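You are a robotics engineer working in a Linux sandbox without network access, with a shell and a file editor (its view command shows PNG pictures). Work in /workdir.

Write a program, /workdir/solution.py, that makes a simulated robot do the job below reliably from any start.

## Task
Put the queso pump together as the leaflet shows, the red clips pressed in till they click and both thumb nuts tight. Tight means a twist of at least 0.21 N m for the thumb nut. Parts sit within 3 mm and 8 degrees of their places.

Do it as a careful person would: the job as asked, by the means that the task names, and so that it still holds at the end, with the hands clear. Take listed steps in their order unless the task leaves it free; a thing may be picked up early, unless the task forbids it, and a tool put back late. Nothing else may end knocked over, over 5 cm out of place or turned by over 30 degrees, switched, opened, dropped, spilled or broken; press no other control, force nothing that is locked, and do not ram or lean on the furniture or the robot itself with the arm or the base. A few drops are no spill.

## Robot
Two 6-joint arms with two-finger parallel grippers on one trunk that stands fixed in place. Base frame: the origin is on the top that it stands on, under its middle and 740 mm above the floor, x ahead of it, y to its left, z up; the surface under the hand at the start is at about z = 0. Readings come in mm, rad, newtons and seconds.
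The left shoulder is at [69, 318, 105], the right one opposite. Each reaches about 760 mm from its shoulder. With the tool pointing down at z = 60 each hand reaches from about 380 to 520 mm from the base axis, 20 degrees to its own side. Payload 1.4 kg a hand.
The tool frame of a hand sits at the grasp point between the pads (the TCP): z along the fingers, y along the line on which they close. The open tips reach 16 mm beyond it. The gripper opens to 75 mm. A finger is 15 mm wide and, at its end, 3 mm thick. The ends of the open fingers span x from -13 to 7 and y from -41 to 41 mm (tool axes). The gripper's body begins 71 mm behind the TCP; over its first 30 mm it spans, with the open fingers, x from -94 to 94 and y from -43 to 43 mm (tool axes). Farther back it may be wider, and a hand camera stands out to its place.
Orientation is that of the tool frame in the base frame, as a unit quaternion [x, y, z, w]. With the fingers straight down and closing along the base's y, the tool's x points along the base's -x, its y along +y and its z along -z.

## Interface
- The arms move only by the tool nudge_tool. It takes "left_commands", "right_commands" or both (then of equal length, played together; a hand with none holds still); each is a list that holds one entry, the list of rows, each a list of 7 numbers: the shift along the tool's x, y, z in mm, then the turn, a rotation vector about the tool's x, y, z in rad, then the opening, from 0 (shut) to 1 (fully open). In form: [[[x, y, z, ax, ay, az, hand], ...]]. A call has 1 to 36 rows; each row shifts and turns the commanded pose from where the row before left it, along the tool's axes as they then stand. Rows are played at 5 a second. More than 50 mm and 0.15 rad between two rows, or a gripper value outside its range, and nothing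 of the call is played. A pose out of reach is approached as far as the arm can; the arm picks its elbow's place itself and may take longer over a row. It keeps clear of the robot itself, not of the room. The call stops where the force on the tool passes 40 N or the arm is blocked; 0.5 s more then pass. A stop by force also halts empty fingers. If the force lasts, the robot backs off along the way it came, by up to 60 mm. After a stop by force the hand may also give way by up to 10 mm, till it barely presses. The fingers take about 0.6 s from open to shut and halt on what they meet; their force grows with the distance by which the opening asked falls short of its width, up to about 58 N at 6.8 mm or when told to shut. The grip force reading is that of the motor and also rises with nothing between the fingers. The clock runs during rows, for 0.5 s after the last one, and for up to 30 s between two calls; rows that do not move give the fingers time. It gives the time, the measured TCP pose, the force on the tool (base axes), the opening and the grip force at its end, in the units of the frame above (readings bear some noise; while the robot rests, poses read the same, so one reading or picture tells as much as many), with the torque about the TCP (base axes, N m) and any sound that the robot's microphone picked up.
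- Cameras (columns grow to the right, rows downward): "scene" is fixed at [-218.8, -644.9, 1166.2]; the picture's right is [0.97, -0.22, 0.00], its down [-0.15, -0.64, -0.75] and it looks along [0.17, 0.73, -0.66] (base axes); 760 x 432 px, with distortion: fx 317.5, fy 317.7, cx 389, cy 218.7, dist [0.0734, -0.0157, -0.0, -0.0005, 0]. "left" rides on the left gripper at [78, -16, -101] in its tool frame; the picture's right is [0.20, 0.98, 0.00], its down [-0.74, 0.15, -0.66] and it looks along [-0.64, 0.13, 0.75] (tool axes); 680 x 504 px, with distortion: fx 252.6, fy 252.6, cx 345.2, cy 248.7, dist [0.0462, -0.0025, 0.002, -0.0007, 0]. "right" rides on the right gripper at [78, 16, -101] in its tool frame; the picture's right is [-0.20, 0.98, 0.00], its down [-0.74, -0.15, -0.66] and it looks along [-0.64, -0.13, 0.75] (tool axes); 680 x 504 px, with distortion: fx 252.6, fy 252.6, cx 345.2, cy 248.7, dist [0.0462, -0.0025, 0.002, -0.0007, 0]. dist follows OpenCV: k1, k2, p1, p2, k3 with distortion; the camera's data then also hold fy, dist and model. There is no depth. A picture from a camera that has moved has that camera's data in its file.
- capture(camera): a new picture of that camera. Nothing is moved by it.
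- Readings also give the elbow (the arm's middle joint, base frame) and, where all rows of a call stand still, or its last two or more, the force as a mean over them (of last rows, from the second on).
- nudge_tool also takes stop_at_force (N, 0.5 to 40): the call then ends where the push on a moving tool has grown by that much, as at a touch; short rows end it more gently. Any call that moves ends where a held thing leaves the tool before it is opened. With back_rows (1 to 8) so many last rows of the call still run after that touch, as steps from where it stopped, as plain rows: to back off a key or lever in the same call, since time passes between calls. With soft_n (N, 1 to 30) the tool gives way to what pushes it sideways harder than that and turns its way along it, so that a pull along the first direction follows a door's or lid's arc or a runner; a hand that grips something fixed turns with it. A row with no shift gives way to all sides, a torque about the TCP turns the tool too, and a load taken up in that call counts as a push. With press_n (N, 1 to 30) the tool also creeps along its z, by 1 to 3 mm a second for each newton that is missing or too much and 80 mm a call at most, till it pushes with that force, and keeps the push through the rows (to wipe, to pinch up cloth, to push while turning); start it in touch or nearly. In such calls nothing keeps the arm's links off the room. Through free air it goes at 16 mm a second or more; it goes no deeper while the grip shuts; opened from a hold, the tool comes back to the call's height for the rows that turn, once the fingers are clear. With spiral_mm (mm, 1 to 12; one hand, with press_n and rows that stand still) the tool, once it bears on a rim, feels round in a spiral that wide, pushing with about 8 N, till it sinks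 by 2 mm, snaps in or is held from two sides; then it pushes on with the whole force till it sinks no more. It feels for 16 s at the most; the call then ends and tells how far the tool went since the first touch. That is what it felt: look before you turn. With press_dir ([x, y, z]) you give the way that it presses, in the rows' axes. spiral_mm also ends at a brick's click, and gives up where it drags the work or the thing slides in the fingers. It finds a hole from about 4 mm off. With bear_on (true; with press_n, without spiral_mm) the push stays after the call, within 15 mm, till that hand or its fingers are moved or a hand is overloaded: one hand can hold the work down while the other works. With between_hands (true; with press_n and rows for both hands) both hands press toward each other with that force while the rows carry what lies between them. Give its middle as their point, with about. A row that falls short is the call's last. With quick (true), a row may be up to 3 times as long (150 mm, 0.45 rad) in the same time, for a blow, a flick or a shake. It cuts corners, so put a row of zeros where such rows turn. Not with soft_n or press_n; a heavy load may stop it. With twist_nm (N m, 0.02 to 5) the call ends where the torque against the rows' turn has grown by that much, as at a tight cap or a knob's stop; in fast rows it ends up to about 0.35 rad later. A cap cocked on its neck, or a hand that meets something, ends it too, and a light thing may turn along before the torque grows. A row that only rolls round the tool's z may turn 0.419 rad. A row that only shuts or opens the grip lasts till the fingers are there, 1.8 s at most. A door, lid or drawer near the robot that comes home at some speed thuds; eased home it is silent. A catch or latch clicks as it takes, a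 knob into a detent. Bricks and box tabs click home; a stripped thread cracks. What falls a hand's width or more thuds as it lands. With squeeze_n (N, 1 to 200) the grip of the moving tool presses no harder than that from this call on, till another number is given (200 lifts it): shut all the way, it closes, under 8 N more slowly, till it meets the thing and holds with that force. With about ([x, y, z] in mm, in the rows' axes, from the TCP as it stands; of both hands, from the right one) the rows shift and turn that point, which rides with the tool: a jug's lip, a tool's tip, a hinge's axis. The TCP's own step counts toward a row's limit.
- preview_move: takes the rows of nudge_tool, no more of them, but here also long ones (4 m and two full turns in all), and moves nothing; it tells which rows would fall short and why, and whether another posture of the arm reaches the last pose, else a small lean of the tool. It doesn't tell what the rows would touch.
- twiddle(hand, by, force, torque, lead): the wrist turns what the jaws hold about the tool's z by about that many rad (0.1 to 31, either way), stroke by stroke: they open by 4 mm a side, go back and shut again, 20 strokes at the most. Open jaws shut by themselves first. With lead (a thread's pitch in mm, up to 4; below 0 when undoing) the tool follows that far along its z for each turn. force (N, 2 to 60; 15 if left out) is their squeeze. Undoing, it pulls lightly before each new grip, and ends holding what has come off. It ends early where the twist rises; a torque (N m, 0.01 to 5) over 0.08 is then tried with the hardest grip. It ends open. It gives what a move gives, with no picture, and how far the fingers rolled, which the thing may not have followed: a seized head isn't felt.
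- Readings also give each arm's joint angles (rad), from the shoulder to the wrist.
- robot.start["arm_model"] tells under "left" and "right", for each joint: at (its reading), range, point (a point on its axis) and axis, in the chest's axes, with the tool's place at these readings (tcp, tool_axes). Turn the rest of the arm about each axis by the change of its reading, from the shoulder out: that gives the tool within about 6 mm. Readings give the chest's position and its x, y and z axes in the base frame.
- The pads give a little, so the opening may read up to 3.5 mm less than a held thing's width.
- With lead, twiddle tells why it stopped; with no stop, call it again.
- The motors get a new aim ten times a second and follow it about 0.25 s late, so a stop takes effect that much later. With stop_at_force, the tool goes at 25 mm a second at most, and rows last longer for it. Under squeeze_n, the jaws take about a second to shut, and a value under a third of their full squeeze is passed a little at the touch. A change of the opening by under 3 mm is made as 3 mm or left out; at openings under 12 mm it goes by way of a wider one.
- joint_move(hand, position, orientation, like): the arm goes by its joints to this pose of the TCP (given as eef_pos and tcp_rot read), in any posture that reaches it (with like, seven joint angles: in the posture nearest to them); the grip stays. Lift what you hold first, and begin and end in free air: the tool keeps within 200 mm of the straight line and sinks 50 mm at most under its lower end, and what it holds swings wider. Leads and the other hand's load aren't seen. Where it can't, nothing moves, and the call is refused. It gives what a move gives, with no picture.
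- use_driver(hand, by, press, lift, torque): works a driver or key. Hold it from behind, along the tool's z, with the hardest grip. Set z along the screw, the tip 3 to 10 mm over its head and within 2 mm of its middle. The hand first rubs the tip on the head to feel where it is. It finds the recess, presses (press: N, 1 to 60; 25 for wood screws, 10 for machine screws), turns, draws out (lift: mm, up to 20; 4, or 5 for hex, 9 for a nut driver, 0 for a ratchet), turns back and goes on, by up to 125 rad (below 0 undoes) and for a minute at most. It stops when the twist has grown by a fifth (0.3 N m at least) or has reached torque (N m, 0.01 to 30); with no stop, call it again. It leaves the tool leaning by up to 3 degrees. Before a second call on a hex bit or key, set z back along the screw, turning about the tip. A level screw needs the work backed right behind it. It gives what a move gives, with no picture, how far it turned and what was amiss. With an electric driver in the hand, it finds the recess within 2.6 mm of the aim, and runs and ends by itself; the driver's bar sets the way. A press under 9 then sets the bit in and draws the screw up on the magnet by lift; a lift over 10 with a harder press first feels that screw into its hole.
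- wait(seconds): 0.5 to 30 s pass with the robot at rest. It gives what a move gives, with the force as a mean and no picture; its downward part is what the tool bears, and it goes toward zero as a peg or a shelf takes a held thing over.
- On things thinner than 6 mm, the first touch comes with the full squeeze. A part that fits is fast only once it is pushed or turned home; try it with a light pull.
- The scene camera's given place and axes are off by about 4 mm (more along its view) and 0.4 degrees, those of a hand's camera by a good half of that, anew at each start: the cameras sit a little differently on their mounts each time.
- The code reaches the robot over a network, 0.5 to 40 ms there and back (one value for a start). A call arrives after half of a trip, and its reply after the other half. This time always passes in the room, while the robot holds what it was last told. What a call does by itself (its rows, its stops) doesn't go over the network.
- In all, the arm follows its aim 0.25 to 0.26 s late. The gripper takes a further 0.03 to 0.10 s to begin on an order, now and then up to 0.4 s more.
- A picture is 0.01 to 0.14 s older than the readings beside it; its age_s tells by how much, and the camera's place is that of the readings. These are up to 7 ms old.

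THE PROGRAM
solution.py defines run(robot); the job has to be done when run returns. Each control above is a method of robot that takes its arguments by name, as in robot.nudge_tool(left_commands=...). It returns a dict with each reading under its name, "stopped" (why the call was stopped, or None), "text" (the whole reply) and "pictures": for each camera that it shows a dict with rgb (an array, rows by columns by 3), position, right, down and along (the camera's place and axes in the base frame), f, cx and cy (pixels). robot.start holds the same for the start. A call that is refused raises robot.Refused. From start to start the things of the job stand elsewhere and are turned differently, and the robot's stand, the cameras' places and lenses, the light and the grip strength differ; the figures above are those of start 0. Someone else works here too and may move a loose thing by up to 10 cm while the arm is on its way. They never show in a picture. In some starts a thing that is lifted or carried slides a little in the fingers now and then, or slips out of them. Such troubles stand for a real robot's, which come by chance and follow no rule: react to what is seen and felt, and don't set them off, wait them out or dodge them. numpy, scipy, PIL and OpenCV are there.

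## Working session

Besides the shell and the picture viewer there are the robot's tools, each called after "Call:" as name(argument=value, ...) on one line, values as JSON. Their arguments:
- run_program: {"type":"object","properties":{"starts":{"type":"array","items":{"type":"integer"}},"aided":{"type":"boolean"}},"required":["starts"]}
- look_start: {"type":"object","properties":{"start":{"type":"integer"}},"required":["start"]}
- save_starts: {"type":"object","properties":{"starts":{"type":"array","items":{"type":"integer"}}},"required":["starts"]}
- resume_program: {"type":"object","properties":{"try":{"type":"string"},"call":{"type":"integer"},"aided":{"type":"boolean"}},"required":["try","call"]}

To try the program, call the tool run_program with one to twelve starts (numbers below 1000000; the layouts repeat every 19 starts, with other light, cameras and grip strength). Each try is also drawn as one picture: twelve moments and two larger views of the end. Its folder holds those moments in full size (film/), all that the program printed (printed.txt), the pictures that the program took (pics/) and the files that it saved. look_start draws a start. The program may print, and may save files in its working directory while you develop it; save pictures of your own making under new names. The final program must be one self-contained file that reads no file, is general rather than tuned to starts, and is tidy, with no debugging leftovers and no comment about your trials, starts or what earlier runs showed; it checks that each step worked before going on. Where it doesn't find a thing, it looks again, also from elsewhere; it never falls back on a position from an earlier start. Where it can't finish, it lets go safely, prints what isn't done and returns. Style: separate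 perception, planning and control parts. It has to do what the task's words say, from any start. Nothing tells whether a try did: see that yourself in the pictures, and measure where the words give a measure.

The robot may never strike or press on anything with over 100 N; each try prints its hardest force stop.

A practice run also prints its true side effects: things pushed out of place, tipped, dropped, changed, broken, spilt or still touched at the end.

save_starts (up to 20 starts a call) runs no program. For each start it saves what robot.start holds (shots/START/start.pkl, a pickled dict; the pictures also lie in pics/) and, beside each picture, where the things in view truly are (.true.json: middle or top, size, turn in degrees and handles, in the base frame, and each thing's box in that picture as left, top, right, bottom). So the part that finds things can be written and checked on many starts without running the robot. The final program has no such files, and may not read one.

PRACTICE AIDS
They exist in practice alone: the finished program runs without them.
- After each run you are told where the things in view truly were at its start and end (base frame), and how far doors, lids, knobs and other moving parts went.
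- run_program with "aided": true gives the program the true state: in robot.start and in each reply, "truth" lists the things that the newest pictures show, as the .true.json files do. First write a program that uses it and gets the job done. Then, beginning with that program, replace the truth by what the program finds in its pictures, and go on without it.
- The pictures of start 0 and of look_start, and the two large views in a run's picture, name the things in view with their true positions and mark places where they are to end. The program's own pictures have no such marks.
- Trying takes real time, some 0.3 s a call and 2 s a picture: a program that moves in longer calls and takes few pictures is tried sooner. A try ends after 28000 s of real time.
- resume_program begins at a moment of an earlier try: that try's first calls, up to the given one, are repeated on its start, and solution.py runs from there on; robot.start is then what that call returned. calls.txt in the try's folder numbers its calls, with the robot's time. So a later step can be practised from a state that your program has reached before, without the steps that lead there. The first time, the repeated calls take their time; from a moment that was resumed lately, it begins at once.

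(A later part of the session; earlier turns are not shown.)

```bash
cd /workdir && ls -la src dev && wc -l src/* && cat build.py
```

```text
dev:
total 492
drwxr-xr-x 3 agent agent   4096 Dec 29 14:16 .
drwxr-xr-x 8 agent agent   4096 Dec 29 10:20 ..
drwxr-xr-x 2 agent agent   4096 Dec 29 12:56 __pycache__
-rw-r--r-- 1 agent agent   2840 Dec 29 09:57 arm0.py
-rw-r--r-- 1 agent agent   4788 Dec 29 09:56 ba.py
-rw-r--r-- 1 agent agent   2460 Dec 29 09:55 ba0.py
-rw-r--r-- 1 agent agent   3998 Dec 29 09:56 ba1.py
-rw-r--r-- 1 agent agent   1563 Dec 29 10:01 ba2.py
-rw-r--r-- 1 agent agent   5632 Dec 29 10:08 ba3.py
-rw-r--r-- 1 agent agent    690 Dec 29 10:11 ba4.py
-rwxr-xr-x 1 agent agent    506 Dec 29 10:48 both.sh
-rw-r--r-- 1 agent agent   3723 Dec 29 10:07 cal1.py
-rw-r--r-- 1 agent agent  26975 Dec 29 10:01 cal11.pkl
-rw-r--r-- 1 agent agent   2864 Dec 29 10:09 cal2.py
-rw-r--r-- 1 agent agent    851 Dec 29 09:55 cam.py
-rw-r--r-- 1 agent agent    795 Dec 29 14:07 ck.py
-rw-r--r-- 1 agent agent   2375 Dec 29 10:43 data.py
-rw-r--r-- 1 agent agent   1350 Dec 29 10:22 fake.py
-rw-r--r-- 1 agent agent   1187 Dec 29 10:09 fing.py
-rw-r--r-- 1 agent agent    839 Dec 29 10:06 fr.py
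-rw-r--r-- 1 agent agent    949 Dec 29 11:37 h_clip.py
-rw-r--r-- 1 agent agent   2942 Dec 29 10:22 h_collect.py
-rw-r--r-- 1 agent agent    161 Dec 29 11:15 h_job.py
-rw-r--r-- 1 agent agent   1453 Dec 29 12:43 h_nut.py
-rw-r--r-- 1 agent agent    818 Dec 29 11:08 h_prev.py
-rw-r--r-- 1 agent agent   3907 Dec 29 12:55 hook.py
-rw-r--r-- 1 agent agent   1794 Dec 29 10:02 kin.py
-rw-r--r-- 1 agent agent    713 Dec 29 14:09 lay.py
-rw-r--r-- 1 agent agent   1327 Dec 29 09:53 mont.py
-rw-r--r-- 1 agent agent    237 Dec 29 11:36 ov.py
-rw-r--r-- 1 agent agent 135984 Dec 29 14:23 pump.py
-rw-r--r-- 1 agent agent    922 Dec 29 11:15 rec.py
-rw-r--r-- 1 agent agent 149083 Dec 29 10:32 sights.pkl
-rw-r--r-- 1 agent agent   2042 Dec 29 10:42 t_cal.py
-rw-r--r-- 1 agent agent   2545 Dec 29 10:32 t_model.py
-rw-r--r-- 1 agent agent   1796 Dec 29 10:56 t_parts.py
-rw-r--r-- 1 agent agent   2220 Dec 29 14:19 t_plan.py
-rw-r--r-- 1 agent agent    652 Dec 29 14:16 t_rad.py
-rw-r--r-- 1 agent agent   1512 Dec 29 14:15 t_route.py
-rw-r--r-- 1 agent agent    417 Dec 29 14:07 t_seat.py
-rw-r--r-- 1 agent agent    864 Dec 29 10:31 t_sight.py
-rw-r--r-- 1 agent agent   1905 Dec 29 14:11 t_why.py
-rw-r--r-- 1 agent agent   2191 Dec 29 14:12 t_why2.py
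-rw-r--r-- 1 agent agent   2258 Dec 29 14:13 t_why3.py
-rw-r--r-- 1 agent agent   3109 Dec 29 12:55 watch.py
-rw-r--r-- 1 agent agent    623 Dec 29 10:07 x11.pkl

src:
total 172
drwxr-xr-x 2 agent agent  4096 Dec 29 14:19 .
drwxr-xr-x 8 agent agent  4096 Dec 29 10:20 ..
-rw-r--r-- 1 agent agent  1309 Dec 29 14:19 00_head.py
-rw-r--r-- 1 agent agent  2938 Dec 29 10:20 10_geometry.py
-rw-r--r-- 1 agent agent 12422 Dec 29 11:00 20_shapes.py
-rw-r--r-- 1 agent agent  7400 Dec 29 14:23 25_parts.py
-rw-r--r-- 1 agent agent  5713 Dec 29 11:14 30_kinematics.py
-rw-r--r-- 1 agent agent 13068 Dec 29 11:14 40_picture.py
-rw-r--r-- 1 agent agent  7321 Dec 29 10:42 42_housing.py
-rw-r--r-- 1 agent agent  3557 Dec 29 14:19 44_site.py
-rw-r--r-- 1 agent agent 11040 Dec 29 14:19 46_parts.py
-rw-r--r-- 1 agent agent  5127 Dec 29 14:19 48_tracking.py
-rw-r--r-- 1 agent agent  9831 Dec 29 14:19 50_terrain.py
-rw-r--r-- 1 agent agent  9488 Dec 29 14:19 55_grasping.py
-rw-r--r-- 1 agent agent  3891 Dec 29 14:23 56_pushing.py
-rw-r--r-- 1 agent agent  2966 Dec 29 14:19 58_views.py
-rw-r--r-- 1 agent agent  7997 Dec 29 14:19 70_control.py
-rw-r--r-- 1 agent agent  7016 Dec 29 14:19 75_touch.py
-rw-r--r-- 1 agent agent  3688 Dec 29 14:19 80_crew.py
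-rw-r--r-- 1 agent agent  5552 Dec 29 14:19 82_finding.py
-rw-r--r-- 1 agent agent 11688 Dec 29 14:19 85_handling.py
-rw-r--r-- 1 agent agent  3934 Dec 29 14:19 90_job.py
    39 src/00_head.py
    92 src/10_geometry.py
   292 src/20_shapes.py
   132 src/25_parts.py
   119 src/30_kinematics.py
   238 src/40_picture.py
   133 src/42_housing.py
    85 src/44_site.py
   197 src/46_parts.py
    88 src/48_tracking.py
   186 src/50_terrain.py
   173 src/55_grasping.py
    74 src/56_pushing.py
    54 src/58_views.py
   154 src/70_control.py
   157 src/75_touch.py
    88 src/80_crew.py
   114 src/82_finding.py
   240 src/85_handling.py
   100 src/90_job.py
  2755 total
"""joins src/*.py into one program; with a name, appends that development hook"""
import glob,sys
code='\n\n'.join(open(f).read().rstrip()+'\n' for f in sorted(glob.glob('/workdir/src/[0-9]*.py')))
open('/workdir/dev/pump.py','w').write(code)
if len(sys.argv)>1:
    if sys.argv[1]=='final': open('/workdir/solution.py','w').write(code)
    else: open('/workdir/solution.py','w').write("import os\nos.environ['OMP_NUM_THREADS']='1'\n"+code+'\n\n'+open(f'/workdir/dev/{sys.argv[1]}.py').read())
```

```bash
cd /workdir && cat src/00_head.py src/10_geometry.py src/20_shapes.py src/25_parts.py
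```

```text
"""Puts the queso pump together with two soft arms and their hand cameras.

Lengths are in mm, angles in rad, and a pose is a 4 x 4 matrix.  The parts of the program:

  Geometry    poses.
  Shapes      the pump's parts, the furniture and the hand, as convex solids with their edges.
  Kinematics  where an arm truly is, given its readings, and how to get it somewhere.
  Perception  finds things in pictures and fits their edges; calibrates the arms on the housing.
  Planning    chooses grasps, places to turn a part over, views and paths that touch nothing.
  Control     plays paths on the soft joints, grips and presses.
  Job         the leaflet's steps, each one checked before the next.
"""
from copy import copy
from dataclasses import dataclass, field, replace
from functools import cached_property, lru_cache

import cv2
import numpy as np
from numpy.linalg import norm
from scipy.spatial import ConvexHull
from scipy.spatial.transform import Rotation

DEG = np.pi / 180


class Setback(Exception):
    """A step did not work out; the message says what was seen or felt."""


class Astray(Setback):
    """The housing is no longer where it was."""


class Slipped(Setback):
    """The robot has felt a held thing leave the fingers."""


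class Lost(Exception):
    """The job cannot be finished."""
# ----------------------------------------------------------------------------------------------
# Geometry
# ----------------------------------------------------------------------------------------------

X, Y, Z = np.eye(3)


def unit(vectors):
    return vectors / np.maximum(norm(vectors, axis=-1, keepdims=True), 1e-9)


def shift(by):
    """The pose, or stack of poses, that only shifts."""
    by = np.asarray(by, float)
    poses = np.tile(np.eye(4), by.shape[:-1] + (1, 1))
    poses[..., :3, 3] = by
    return poses


def turn(axis, angles=1.0):
    """The pose, or stack of poses, that only turns: by the rotation vectors axis * angles."""
    vectors = np.asarray(axis, float) * np.asarray(angles, float)[..., None]
    poses = shift(np.zeros_like(vectors))
    matrices = Rotation.from_rotvec(vectors.reshape(-1, 3)).as_matrix()
    poses[..., :3, :3] = matrices.reshape(vectors.shape + (3,))
    return poses


def turn_of(poses):
    """The rotation vectors of poses."""
    matrices = poses[..., :3, :3]
    return Rotation.from_matrix(matrices.reshape(-1, 3, 3)).as_rotvec().reshape(matrices.shape[:-1])


def place_of(poses):
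    return poses[..., :3, 3]


def tilt_of(poses):
    """How far the z axes of poses lean from straight up."""
    return np.arccos(np.clip(poses[..., 2, 2], -1, 1))


def yaw_of(poses):
    return np.arctan2(poses[..., 1, 0] - poses[..., 0, 1], poses[..., 0, 0] + poses[..., 1, 1])


def inverse(poses):
    return np.linalg.inv(poses)


def apply(poses, points):
    """Points carried by a pose, or by each pose of a stack."""
    points = np.asarray(points, float)
    if points.ndim == 1:
        return poses[..., :3, :3] @ points + place_of(poses)
    return points @ np.swapaxes(poses[..., :3, :3], -1, -2) + place_of(poses)[..., None, :]


def turn_between(start, end):
    """The shortest turn that takes one direction into another."""
    axis = np.cross(start, end)
    angles = np.arctan2(norm(axis, axis=-1), np.sum(start * end, axis=-1))
    return turn(unit(axis + 1e-7 * Y), angles)


def moved(pose, step, pivot):
    """A pose turned about a point by step[:3] and then shifted by step[3:]."""
    return shift(pivot + step[3:]) @ turn(step[:3]) @ shift(-pivot) @ pose


def step_between(start, end, point):
    """The turn between two poses and the shift of a point that rides with them."""
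    return np.concatenate([turn_of(end @ inverse(start)),
                           apply(end, point) - apply(start, point)], axis=-1)


def ring(radius, angles, centre=(0, 0)):
    return np.asarray(centre) + radius * np.c_[np.cos(angles), np.sin(angles)]


def around(count):
    """Angles spread evenly over a full turn."""
    return np.arange(count) * 2 * np.pi / count


def lifted(outline, z):
    return np.c_[np.asarray(outline, float), np.full(len(outline), float(z))]


def rectangle(x0, x1, y0, y1):
    return np.array([(x0, y0), (x1, y0), (x1, y1), (x0, y1)], float)
# ----------------------------------------------------------------------------------------------
# Shapes
# ----------------------------------------------------------------------------------------------

class Body:
    """A rigid thing: a union of convex solids, and the lines that a camera sees of it."""

    def __init__(self, spacing=2.5):
        self.spacing = spacing
        self.solids = []
        self.lines = []

    def solid(self, *corners):
        self.solids.append(np.vstack(corners))

    def line(self, start, end, radius=0.0):
        """A sharp edge or, with a radius, the two flanks of a rod with this axis."""
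        start, end = np.asarray(start, float), np.asarray(end, float)
        count = max(1, round(norm(end - start) / self.spacing))
        for part in (np.arange(count) + 0.5) / count:
            for flank in {radius, -radius}:
                self.lines.append([*(start + part * (end - start)), *(end - start) / count, flank])

    def outline(self, corners, z, closed=True):
        corners = lifted(corners, z)
        for start, end in zip(corners, np.roll(corners, -1, 0)[:None if closed else -1]):
            self.line(start, end)

    def arc(self, radius, z, centre=(0, 0), span=2 * np.pi, thickness=0.0):
        """A round edge, or the flanks of a bent rod; its middle lies toward +x."""
        count = max(8, round(radius * span / self.spacing))
        for angle in ((np.arange(count) + 0.5) / count - 0.5) * span:
            along = np.array([-np.sin(angle), np.cos(angle), 0]) * radius * span / count
            for flank in {thickness, -thickness}:
                self.lines.append([*ring(radius, [angle], centre)[0], z, *along, flank])

    def block(self, corners, z0, z1):
        """A prism whose edges are not drawn."""
        self.solid(lifted(corners, z0), lifted(corners, z1))

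    def prism(self, corners, z0, z1):
        self.block(corners, z0, z1)
        self.outline(corners, z0)
        self.outline(corners, z1)
        for corner in corners:
            self.line((*corner, z0), (*corner, z1))

    def cylinder(self, radius, z0, z1, centre=(0, 0), bore=None):
        self.block(ring(radius, around(12 if radius < 9 else 20), centre), z0, z1)
        self.line((*centre, z0), (*centre, z1), radius)
        for z in (z0, z1):
            self.arc(radius, z, centre)
            if bore:
                self.arc(bore, z, centre)

    @cached_property
    def corners(self):
        return np.vstack(self.solids)

    @cached_property
    def middle(self):
        return (self.corners.min(0) + self.corners.max(0)) / 2

    @cached_property
    def radius(self):
        return norm(self.corners - self.middle, axis=1).max()

    @cached_property
    def samples(self):
        return np.array(self.lines)

    @cached_property
    def faces(self):
        """The planes of all solids, and the index at which each solid's planes begin."""
        planes = [np.unique(ConvexHull(s).equations.round(3), axis=0) for s in self.solids]
        return np.vstack(planes).astype('f4'), np.cumsum([0] + [len(p) for p in planes[:-1]])

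    def hides(self, points, eye, grown=-0.35):
        """For each point, whether the body stands between it and the eye."""
        rays = points - eye
        nearest = np.clip(rays @ (self.middle - eye) / np.sum(rays * rays, 1), 0, 1)
        hidden = norm(eye + nearest[:, None] * rays - self.middle, axis=1) < self.radius + 1
        if hidden.any():
            planes, firsts = self.faces
            at_point = planes[:, :3] @ points[hidden].T.astype('f4') + (planes[:, 3:] - grown)
            at_eye = planes[:, :3] @ eye[:, None].astype('f4') + (planes[:, 3:] - grown)
            crossing = at_point / (at_point - at_eye + 1e-9)
            enters = np.where(at_point > 0, np.where(at_eye > 0, 2, crossing), 0)
            leaves = np.where(at_eye > 0, crossing, 1)
            hidden[hidden] = (np.maximum.reduceat(enters, firsts) < np.minimum.reduceat(leaves, firsts)).any(0)
        return hidden

    def edges(self, eye):
        """Points on the edges that show from an eye, and the piece of edge each stands for."""
        points, pieces, flank = self.samples[:, :3], self.samples[:, 3:6], self.samples[:, 6:]
        along = unit(pieces)
        toward = eye - points
        toward -= along * np.sum(toward * along, 1, keepdims=True)
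        sine = np.clip(flank / (norm(toward, axis=1, keepdims=True) + 1e-6), -1, 1)
        toward = unit(toward)
        points = points + flank * (sine * toward + np.sqrt(1 - sine ** 2) * np.cross(along, toward))
        shown = ~self.hides(points, eye)
        return points[shown], pieces[shown]

    def skin(self, spacing):
        """Points spread over the surface."""
        points = []
        for corners in self.solids:
            for a, b, c in corners[ConvexHull(corners).simplices]:
                steps = np.linspace(0, 1, 2 + int(2 * max(norm(b - a), norm(c - a)) / spacing))
                s, t = (grid.ravel() for grid in np.meshgrid(steps, steps))
                inside = s + t <= 1.0001
                points.append(a + np.outer(s[inside], b - a) + np.outer(t[inside], c - a))
        points = np.vstack([self.corners] + points)
        return points[np.unique(np.floor(points / spacing), axis=0, return_index=True)[1]]


# The housing's frame lies at the foot of the shaft, with x toward the round end of the race.
FLOOR, LEDGE, RACE_TOP, SHAFT_TOP, POST_TOP, STUD_TOP = 40.0, 58.0, 74.0, 89.3, 98.0, 116.0
CAVITY, RACE_INSIDE, RACE_OUTSIDE = 32.3, 47.65, 56.2
TUBE_BEND, TUBE_LEG = 39.5, 117.5
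SLOT_X, POST_Y = -78.0, 72.0
PINS = rectangle(-15, 15, -15, 15)
BOARD_TOP = 12.0
LEAFLET_ON_BOARD = shift((74.5, 0, BOARD_TOP))


def housing_body():
    body = Body(spacing=3.0)
    front, back, width = -92.15, -63.8, 62.1
    slot0, slot1, channel0, channel1, notch0, notch1 = -84.45, -71.65, 31.85, 47.2, 23.1, 55.9
    body.block(rectangle(-95, 71, -85.5, 85.5), 0, FLOOR - 1.5)
    body.block(rectangle(-93.5, 69.5, -84, 84), 0, FLOOR)
    body.block(rectangle(front, back, -width, width), FLOOR, LEDGE)
    bend = np.linspace(-np.pi / 2, np.pi / 2, 11)
    for inner, outer, top in ((CAVITY, RACE_OUTSIDE, LEDGE), (RACE_INSIDE, RACE_OUTSIDE, RACE_TOP)):
        for angles in zip(bend, bend[1:]):
            body.block(np.vstack([ring(inner + 0.3, angles), ring(outer, angles)]), FLOOR, top)
        for side in (1, -1):
            body.block(rectangle(back - 1, 1, side * inner, side * outer), FLOOR, top)
    body.block(rectangle(front, back, -notch0, notch0), LEDGE - 1, RACE_TOP)
    for x0, x1 in ((front, slot0), (slot1, back)):
        body.block(rectangle(x0, x1, -channel0, channel0), LEDGE - 1, RACE_TOP)
        for side in (1, -1):
            body.block(rectangle(x0, x1, side * channel1, side * width), LEDGE - 1, RACE_TOP)
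    for side in (1, -1):
        mirror = np.array([1, side])
        body.block(rectangle(front, back, notch1, width) * mirror, LEDGE - 1, RACE_TOP)
        wall = [(0, RACE_OUTSIDE), (back, RACE_OUTSIDE), (back, width), (front, width),
                (front, channel1), (slot0, channel1), (slot0, notch1), (slot1, notch1),
                (slot1, RACE_INSIDE), (0, RACE_INSIDE)]
        island = [(front, 0), (front, channel0), (slot0, channel0), (slot0, notch0), (slot1, notch0),
                  (slot1, channel0), (back, channel0), (back, 0)]
        body.outline(wall * mirror, RACE_TOP, closed=False)
        body.outline(island * mirror, RACE_TOP, closed=False)
        body.line((back, side * CAVITY, LEDGE), (0, side * CAVITY, LEDGE))
        body.line((front, side * channel0, LEDGE), (front, side * channel1, LEDGE))
        for x in (front, back):
            body.line((x, side * width, FLOOR), (x, side * width, RACE_TOP))
        body.cylinder(8, FLOOR, POST_TOP, (0, side * POST_Y))
        body.cylinder(2.55, POST_TOP, STUD_TOP, (0, side * POST_Y))
    for radius, z in ((RACE_OUTSIDE, RACE_TOP), (RACE_INSIDE, RACE_TOP), (CAVITY, LEDGE)):
        body.arc(radius, z, span=np.pi)
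    body.prism(rectangle(-5, 5, -5, 5), FLOOR, SHAFT_TOP - 3)
    body.prism(rectangle(-3.5, 3.5, -3.5, 3.5), SHAFT_TOP - 0.8, SHAFT_TOP)
    return body


def ring_body(radius, bore, height):
    body = Body(spacing=1.8)
    body.cylinder(radius, 0, height, bore=bore)
    return body


def rotor_body():
    body = Body(spacing=2.2)
    body.cylinder(29, 0, 5)
    body.cylinder(10.3, 5, 25)
    body.outline(rectangle(-5.3, 5.3, -5.3, 5.3), 25)
    for pin in PINS:
        body.block(ring(3, around(8), pin), 5, 32)
        body.line((*pin, 5), (*pin, 31), 3)
        body.arc(1.6, 33.6, pin)
    return body


def retainer_body():
    body = Body(spacing=2.0)
    body.cylinder(11.5, 0, 20)
    body.outline(rectangle(-5.3, 5.3, -5.3, 5.3), 20)
    for pin in PINS:
        body.cylinder(7.3, 0, 5.6, pin, bore=3.4)
        spoke = apply(turn(Z, np.arctan2(pin[1], pin[0])), lifted(rectangle(9, 17, -4.2, 4.2), 0))
        body.prism(spoke[:, :2], 0, 5.6)
    return body


def tube_body():
    body = Body(spacing=4.0)
    section = ring(7, around(8), (TUBE_BEND, 7))
    section = np.c_[section[:, 0], np.zeros(8), section[:, 1]]
    sections = apply(turn(Z, np.linspace(-np.pi / 2, np.pi / 2, 9)), section)
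    sections = [sections[0] - TUBE_LEG * X, *sections, sections[-1] - TUBE_LEG * X]
    for pair in zip(sections, sections[1:]):
        body.solid(*pair)
    body.arc(TUBE_BEND, 7, span=np.pi, thickness=7)
    for y in (TUBE_BEND, -TUBE_BEND):
        body.line((-TUBE_LEG, y, 7), (0, y, 7), 7)
        rim = np.c_[np.full(10, -TUBE_LEG), ring(7.1, around(10), (y, 7))]
        for pair in zip(rim, np.roll(rim, 1, 0)):
            body.line(*pair)
    return body


def clip_body():
    """Stands on its legs, which lie apart along y."""
    body = Body(spacing=2.0)
    body.block(rectangle(-6, 6, -16, 16), 15, 33)
    half = np.array([(16, 33), (16, 1.5), (14.5, 0), (8, 0), (8, 15)])
    profile = np.vstack([half, half[::-1] * (-1, 1)])
    for side in (1, -1):
        leg = np.vstack([half * (side, 1), [(side * 8, 33)]])
        body.solid(*(np.c_[np.full(len(leg), x), leg] for x in (-6, 6)))
    for start, end in zip(profile, np.roll(profile, -1, 0)):
        body.line((-6, *start), (6, *start))
        for x in (-6, 6):
            body.line((x, *start), (x, *end))
    return body


def cover_body():
    body = Body(spacing=3.5)
    body.prism(rectangle(-60, 60, -86, 86), 24, 28)
    body.prism(rectangle(-5.4, 5.4, -23.4, 23.4), 28, 46)
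    bend = ring(56, np.linspace(-np.pi / 2, np.pi / 2, 9))
    body.block(np.vstack([bend, [(-60, 56), (-60, -56)]]), 0, 24)
    for y in (POST_Y, -POST_Y):
        body.arc(3.75, 28, (0, y))
    return body


def nut_body():
    """Stands on its collar."""
    body = Body(spacing=1.8)
    body.cylinder(14.7, 5, 18, bore=3.0)
    body.cylinder(9, 0, 5, bore=3.0)
    return body


def board_body():
    body = Body(spacing=12.0)
    body.prism(rectangle(-270, 270, -330, 330), 0, BOARD_TOP)
    return body


def leaflet_body():
    """The leaflet on its stand: a wedge with the frame at the middle of its lower front edge."""
    body = Body(spacing=12.0)
    face = np.array([(0, -210, 0), (0, 210, 0), (193, 210, 265), (193, -210, 265)])
    body.solid(face, face * (1, 1, 0))
    for pair in zip(face, np.roll(face, 1, 0)):
        body.line(*pair)
    return body


HOUSING, BOARD, LEAFLET = housing_body(), board_body(), leaflet_body()

FULL_OPENING = 75.0
FINGERTIP = np.array([-1.0, 0.0, 16.0])
# A finger's sections in the tool frame: z, least and greatest x, thickness.
FINGER = ((16, -7, 5, 3), (0, -15, 7.5, 5.5), (-12, -21, 9, 8), (-30, -34, 10, 16.5),
          (-50, -48, 10, 27), (-62, -66, 10, 29))


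def fingers_body(opening, sections=FINGER):
    body = Body()
    for side in (1, -1):
        cuts = [lifted(rectangle(x0, x1, side * opening / 2, side * (opening / 2 + thick)), z)
                for z, x0, x1, thick in sections]
        for pair in zip(cuts, cuts[1:]):
            body.solid(*pair)
    return body


@lru_cache(maxsize=None)
def hand_body(opening, sections=FINGER):
    """The fingers, their slides and the gripper's body."""
    body = fingers_body(opening, sections)
    body.block(rectangle(-92, 10, -opening / 2 - 29, opening / 2 + 29), -71, -62)
    body.block(rectangle(-94, 6, -45, 45), -105, -71)
    body.block(ring(33, around(12), (-44, 0)), -195, -105)
    return body
# ----------------------------------------------------------------------------------------------
# The pump's parts: how each can lie, where it is held and where it goes
# ----------------------------------------------------------------------------------------------

DOWN = turn(Y, np.pi)


@dataclass(eq=False)
class Grasp:
    """A pose of the tool in a part's frame, the width held, and how unwelcome the grasp is."""
    pose: np.ndarray
    width: float
    cost: float = 0.0
    mounting_cost: float = 0.0       # on top of that, for putting the part in with it


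def grasps(spot, width, leans, beyond, yaw=0.0, roll=0.0, cost=0.0, mounting_cost=0.0):
    """Grasps whose fingers close on a spot along y, turned by yaw and roll, and lean about that line.

    The fingertips reach past the spot by one of the lengths in beyond, the first being best.
    """
    return [Grasp(shift(spot) @ turn(Z, yaw * DEG) @ turn(X, roll * DEG) @ turn(Y, lean * DEG) @ DOWN @ shift(reach * Z - FINGERTIP),
                  width, cost + 0.3 * rank, mounting_cost)
            for lean in leans for rank, reach in enumerate(beyond)]


@dataclass(eq=False)
class Kind:
    """A kind of part.  Its frame lies at the middle of its underside as it is put in."""
    name: str
    body: Body
    mark: tuple                      # a colour, the outlines that have it from above, their height
    seats: np.ndarray                # its poses in the housing's frame
    entry: float                     # how far above its seat it first meets what guides it
    grasps: list
    alike: int = 1                   # in how many turns about its z it is the same; 0: in all
    reversible: bool = False         # whether it may go in either way up
    rests: tuple = (np.eye(4),)      # the ways in which it can lie on a level top
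    twins: tuple = ()                # turns about its middle after which it looks much the same
    squeeze: float = 30.0

    @cached_property
    def symmetries(self):
        turns = turn(Z, around(self.alike or 24))
        over = shift(self.body.middle) @ turn(Y, np.pi) @ shift(-self.body.middle)
        return np.vstack([turns, over @ turns]) if self.reversible else turns

    @cached_property
    def skin(self):
        return self.body.skin(6.0)

    @property
    def large(self):
        return self.body.radius > 60

    def laid(self, turns, centre, height):
        """Poses with these turns, the part's middle over a centre and its lowest point at a height."""
        poses = turns @ shift(-self.body.middle)
        lowest = apply(poses, self.body.corners)[..., 2].min(-1)
        return shift(np.multiply.outer(height - lowest, Z) + (*centre[:2], 0)) @ poses

    def lying(self, step):
        """All the turns in which the part can rest, a step of yaw apart."""
        turns = []
        for rest in self.rests:
            alike = self.alike if abs(rest[2, 2]) > 0.5 else 2 if self.reversible else 1
            turns.append(turn(Z, np.arange(0, 2 * np.pi / alike - 1e-6, step) if alike else np.zeros(1)) @ rest)
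        return np.vstack(turns)

    def tumbled(self, step):
        """Turns that cover every way in which the part may lean, about a step apart."""
        steepest = np.pi / 2 if self.reversible else np.pi if len(self.rests) > 1 else np.pi / 3
        spins = turn(Z, np.arange(0, 2 * np.pi / self.alike - 1e-6, step) if self.alike else np.zeros(1))
        return np.vstack([turn(Z, way) @ turn(Y, lean) @ spins for lean in np.arange(step, steepest + 0.1, step)
                          for way in around(round(2 * np.pi * np.sin(lean) / step))])

    def rests_flat(self, pose):
        return any(abs(pose[2, :3] @ rest[2, :3]) > 0.999 if self.alike else abs(abs(pose[2, 2]) - abs(rest[2, 2])) < 1e-3 + 0.03 * (abs(rest[2, 2]) < 0.5)
                   for rest in self.rests)

    def lowest(self, pose):
        """The middle of the end that points down."""
        return 2 * self.body.middle * Z * (pose[2, 2] < 0)

    def nearest_alike(self, pose, other):
        """Of the poses that are the same as one for this part, that which is turned most like another."""
        poses = pose @ self.symmetries
        pose = poses[np.sum(poses[:, :3, :3] * other[:3, :3], axis=(1, 2)).argmax()]
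        return pose if self.alike else pose @ turn(Z, yaw_of(inverse(pose) @ other))

    def tidied(self, pose):
        """The same pose, with a round part spun so that its y is level."""
        if self.alike or abs(pose[2, 2]) > 0.9995:
            return pose
        return pose @ turn(Z, np.arctan2(-pose[2, 1], -pose[2, 0]))


def seats_at(height, places=((0, 0),)):
    return shift(lifted(places, height))


def disc(radius):
    return [ring(radius, around(16))]


UPRIGHT, ON_SIDE, UPSIDE_DOWN = np.eye(4), turn(Y, np.pi / 2), turn(Y, np.pi)
SLIGHT, STEEP, ALL_ROUND = range(-40, 41, 10), range(-50, 51, 10), range(-180, 180, 10)

BUSH = Kind('bush', ring_body(17.75, 8.3, 9), ('golden', disc(17), 9), seats_at(FLOOR), SHAFT_TOP - FLOOR,
            grasps((0, 0, 4.5), 35, SLIGHT, (2.5, 1, -0.5, -2)), alike=0, reversible=True)
ROTOR = Kind('rotor', rotor_body(), ('black', disc(29), 6), seats_at(49), SHAFT_TOP - 49,
             grasps((0, 0, 22), 48.4, SLIGHT, (6, 2), yaw=45), alike=4, squeeze=40.0)
ROLLER = Kind('roller', ring_body(9.6, 3.25, 20), ('white', disc(10), 17), seats_at(54, PINS), 29,
              grasps((0, 0, 12), 19.2, range(-140, 141, 10), (4.5, 2.5)) + grasps((0, 0, 15), 19.2, STEEP, (2, 0), cost=1.5),
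              alike=0, reversible=True, rests=(UPRIGHT, ON_SIDE))
RETAINER = Kind('retainer', retainer_body(), ('blue', disc(20), 8), seats_at(74), SHAFT_TOP - 74,
                [grasp for yaw in range(0, 90, 15) for grasp in grasps((0, 0, 15), 23, SLIGHT, (4,), yaw)], alike=4)
TUBE = Kind('tube', tube_body(), ('golden', [solid[:, :2] for solid in tube_body().solids], 7), seats_at(LEDGE), RACE_TOP - LEDGE,
            [grasp for y in (TUBE_BEND, -TUBE_BEND) for yaw in (0, 180) for x in (-108, -111, -60, -15)
             for grasp in grasps((x, y, 7), 14, SLIGHT, (4.5, 2.5), yaw)], squeeze=40.0)
CLIP = Kind('clip', clip_body(), ('red', disc(16), 10), seats_at(LEDGE, [(SLOT_X, TUBE_BEND), (SLOT_X, -TUBE_BEND)]), RACE_TOP - LEDGE,
            grasps((0, 0, 24), 32, ALL_ROUND, (3, 1, -1, -2.5), mounting_cost=8) + grasps((0, 0, 27), 12, ALL_ROUND, (5,), yaw=90)
            + [grasp for roll in (90, -90) for grasp in grasps((0, 0, 16.5), 33, range(40, 141, 10), (3, 1, -1), roll=roll)], alike=2,
            rests=(UPRIGHT, ON_SIDE, UPSIDE_DOWN, turn(X, np.pi / 2)), twins=tuple(turn(X, around(4)[1:])))
COVER = Kind('cover', cover_body(), ('black', [rectangle(-6, 6, -23, 23)], 38), seats_at(RACE_TOP), STUD_TOP - POST_TOP,
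             [grasp for yaw, width in ((0, 46.8), (90, 10.8), (180, 46.8), (270, 10.8))
              for grasp in grasps((0, 0, 38), width, range(-30, 31, 10), (5,), yaw)], squeeze=45.0)
NUT = Kind('nut', nut_body(), ('black or golden', disc(15), 14), seats_at(POST_TOP + 4, [(0, POST_Y), (0, -POST_Y)]), STUD_TOP - POST_TOP - 4,
           grasps((0, 0, 11.5), 29.5, ALL_ROUND, (4.5, 2.5)) + grasps((0, 0, 13.5), 29.5, STEEP, (2, 0), cost=1.5),
           alike=0, rests=(UPRIGHT, ON_SIDE, UPSIDE_DOWN), twins=(UPSIDE_DOWN,))
THREAD, PITCH = 6.5, 1.0             # a nut slips over the rest of its stud
STEPS = (BUSH, ROTOR, ROLLER, RETAINER, TUBE, CLIP, COVER, NUT)
```

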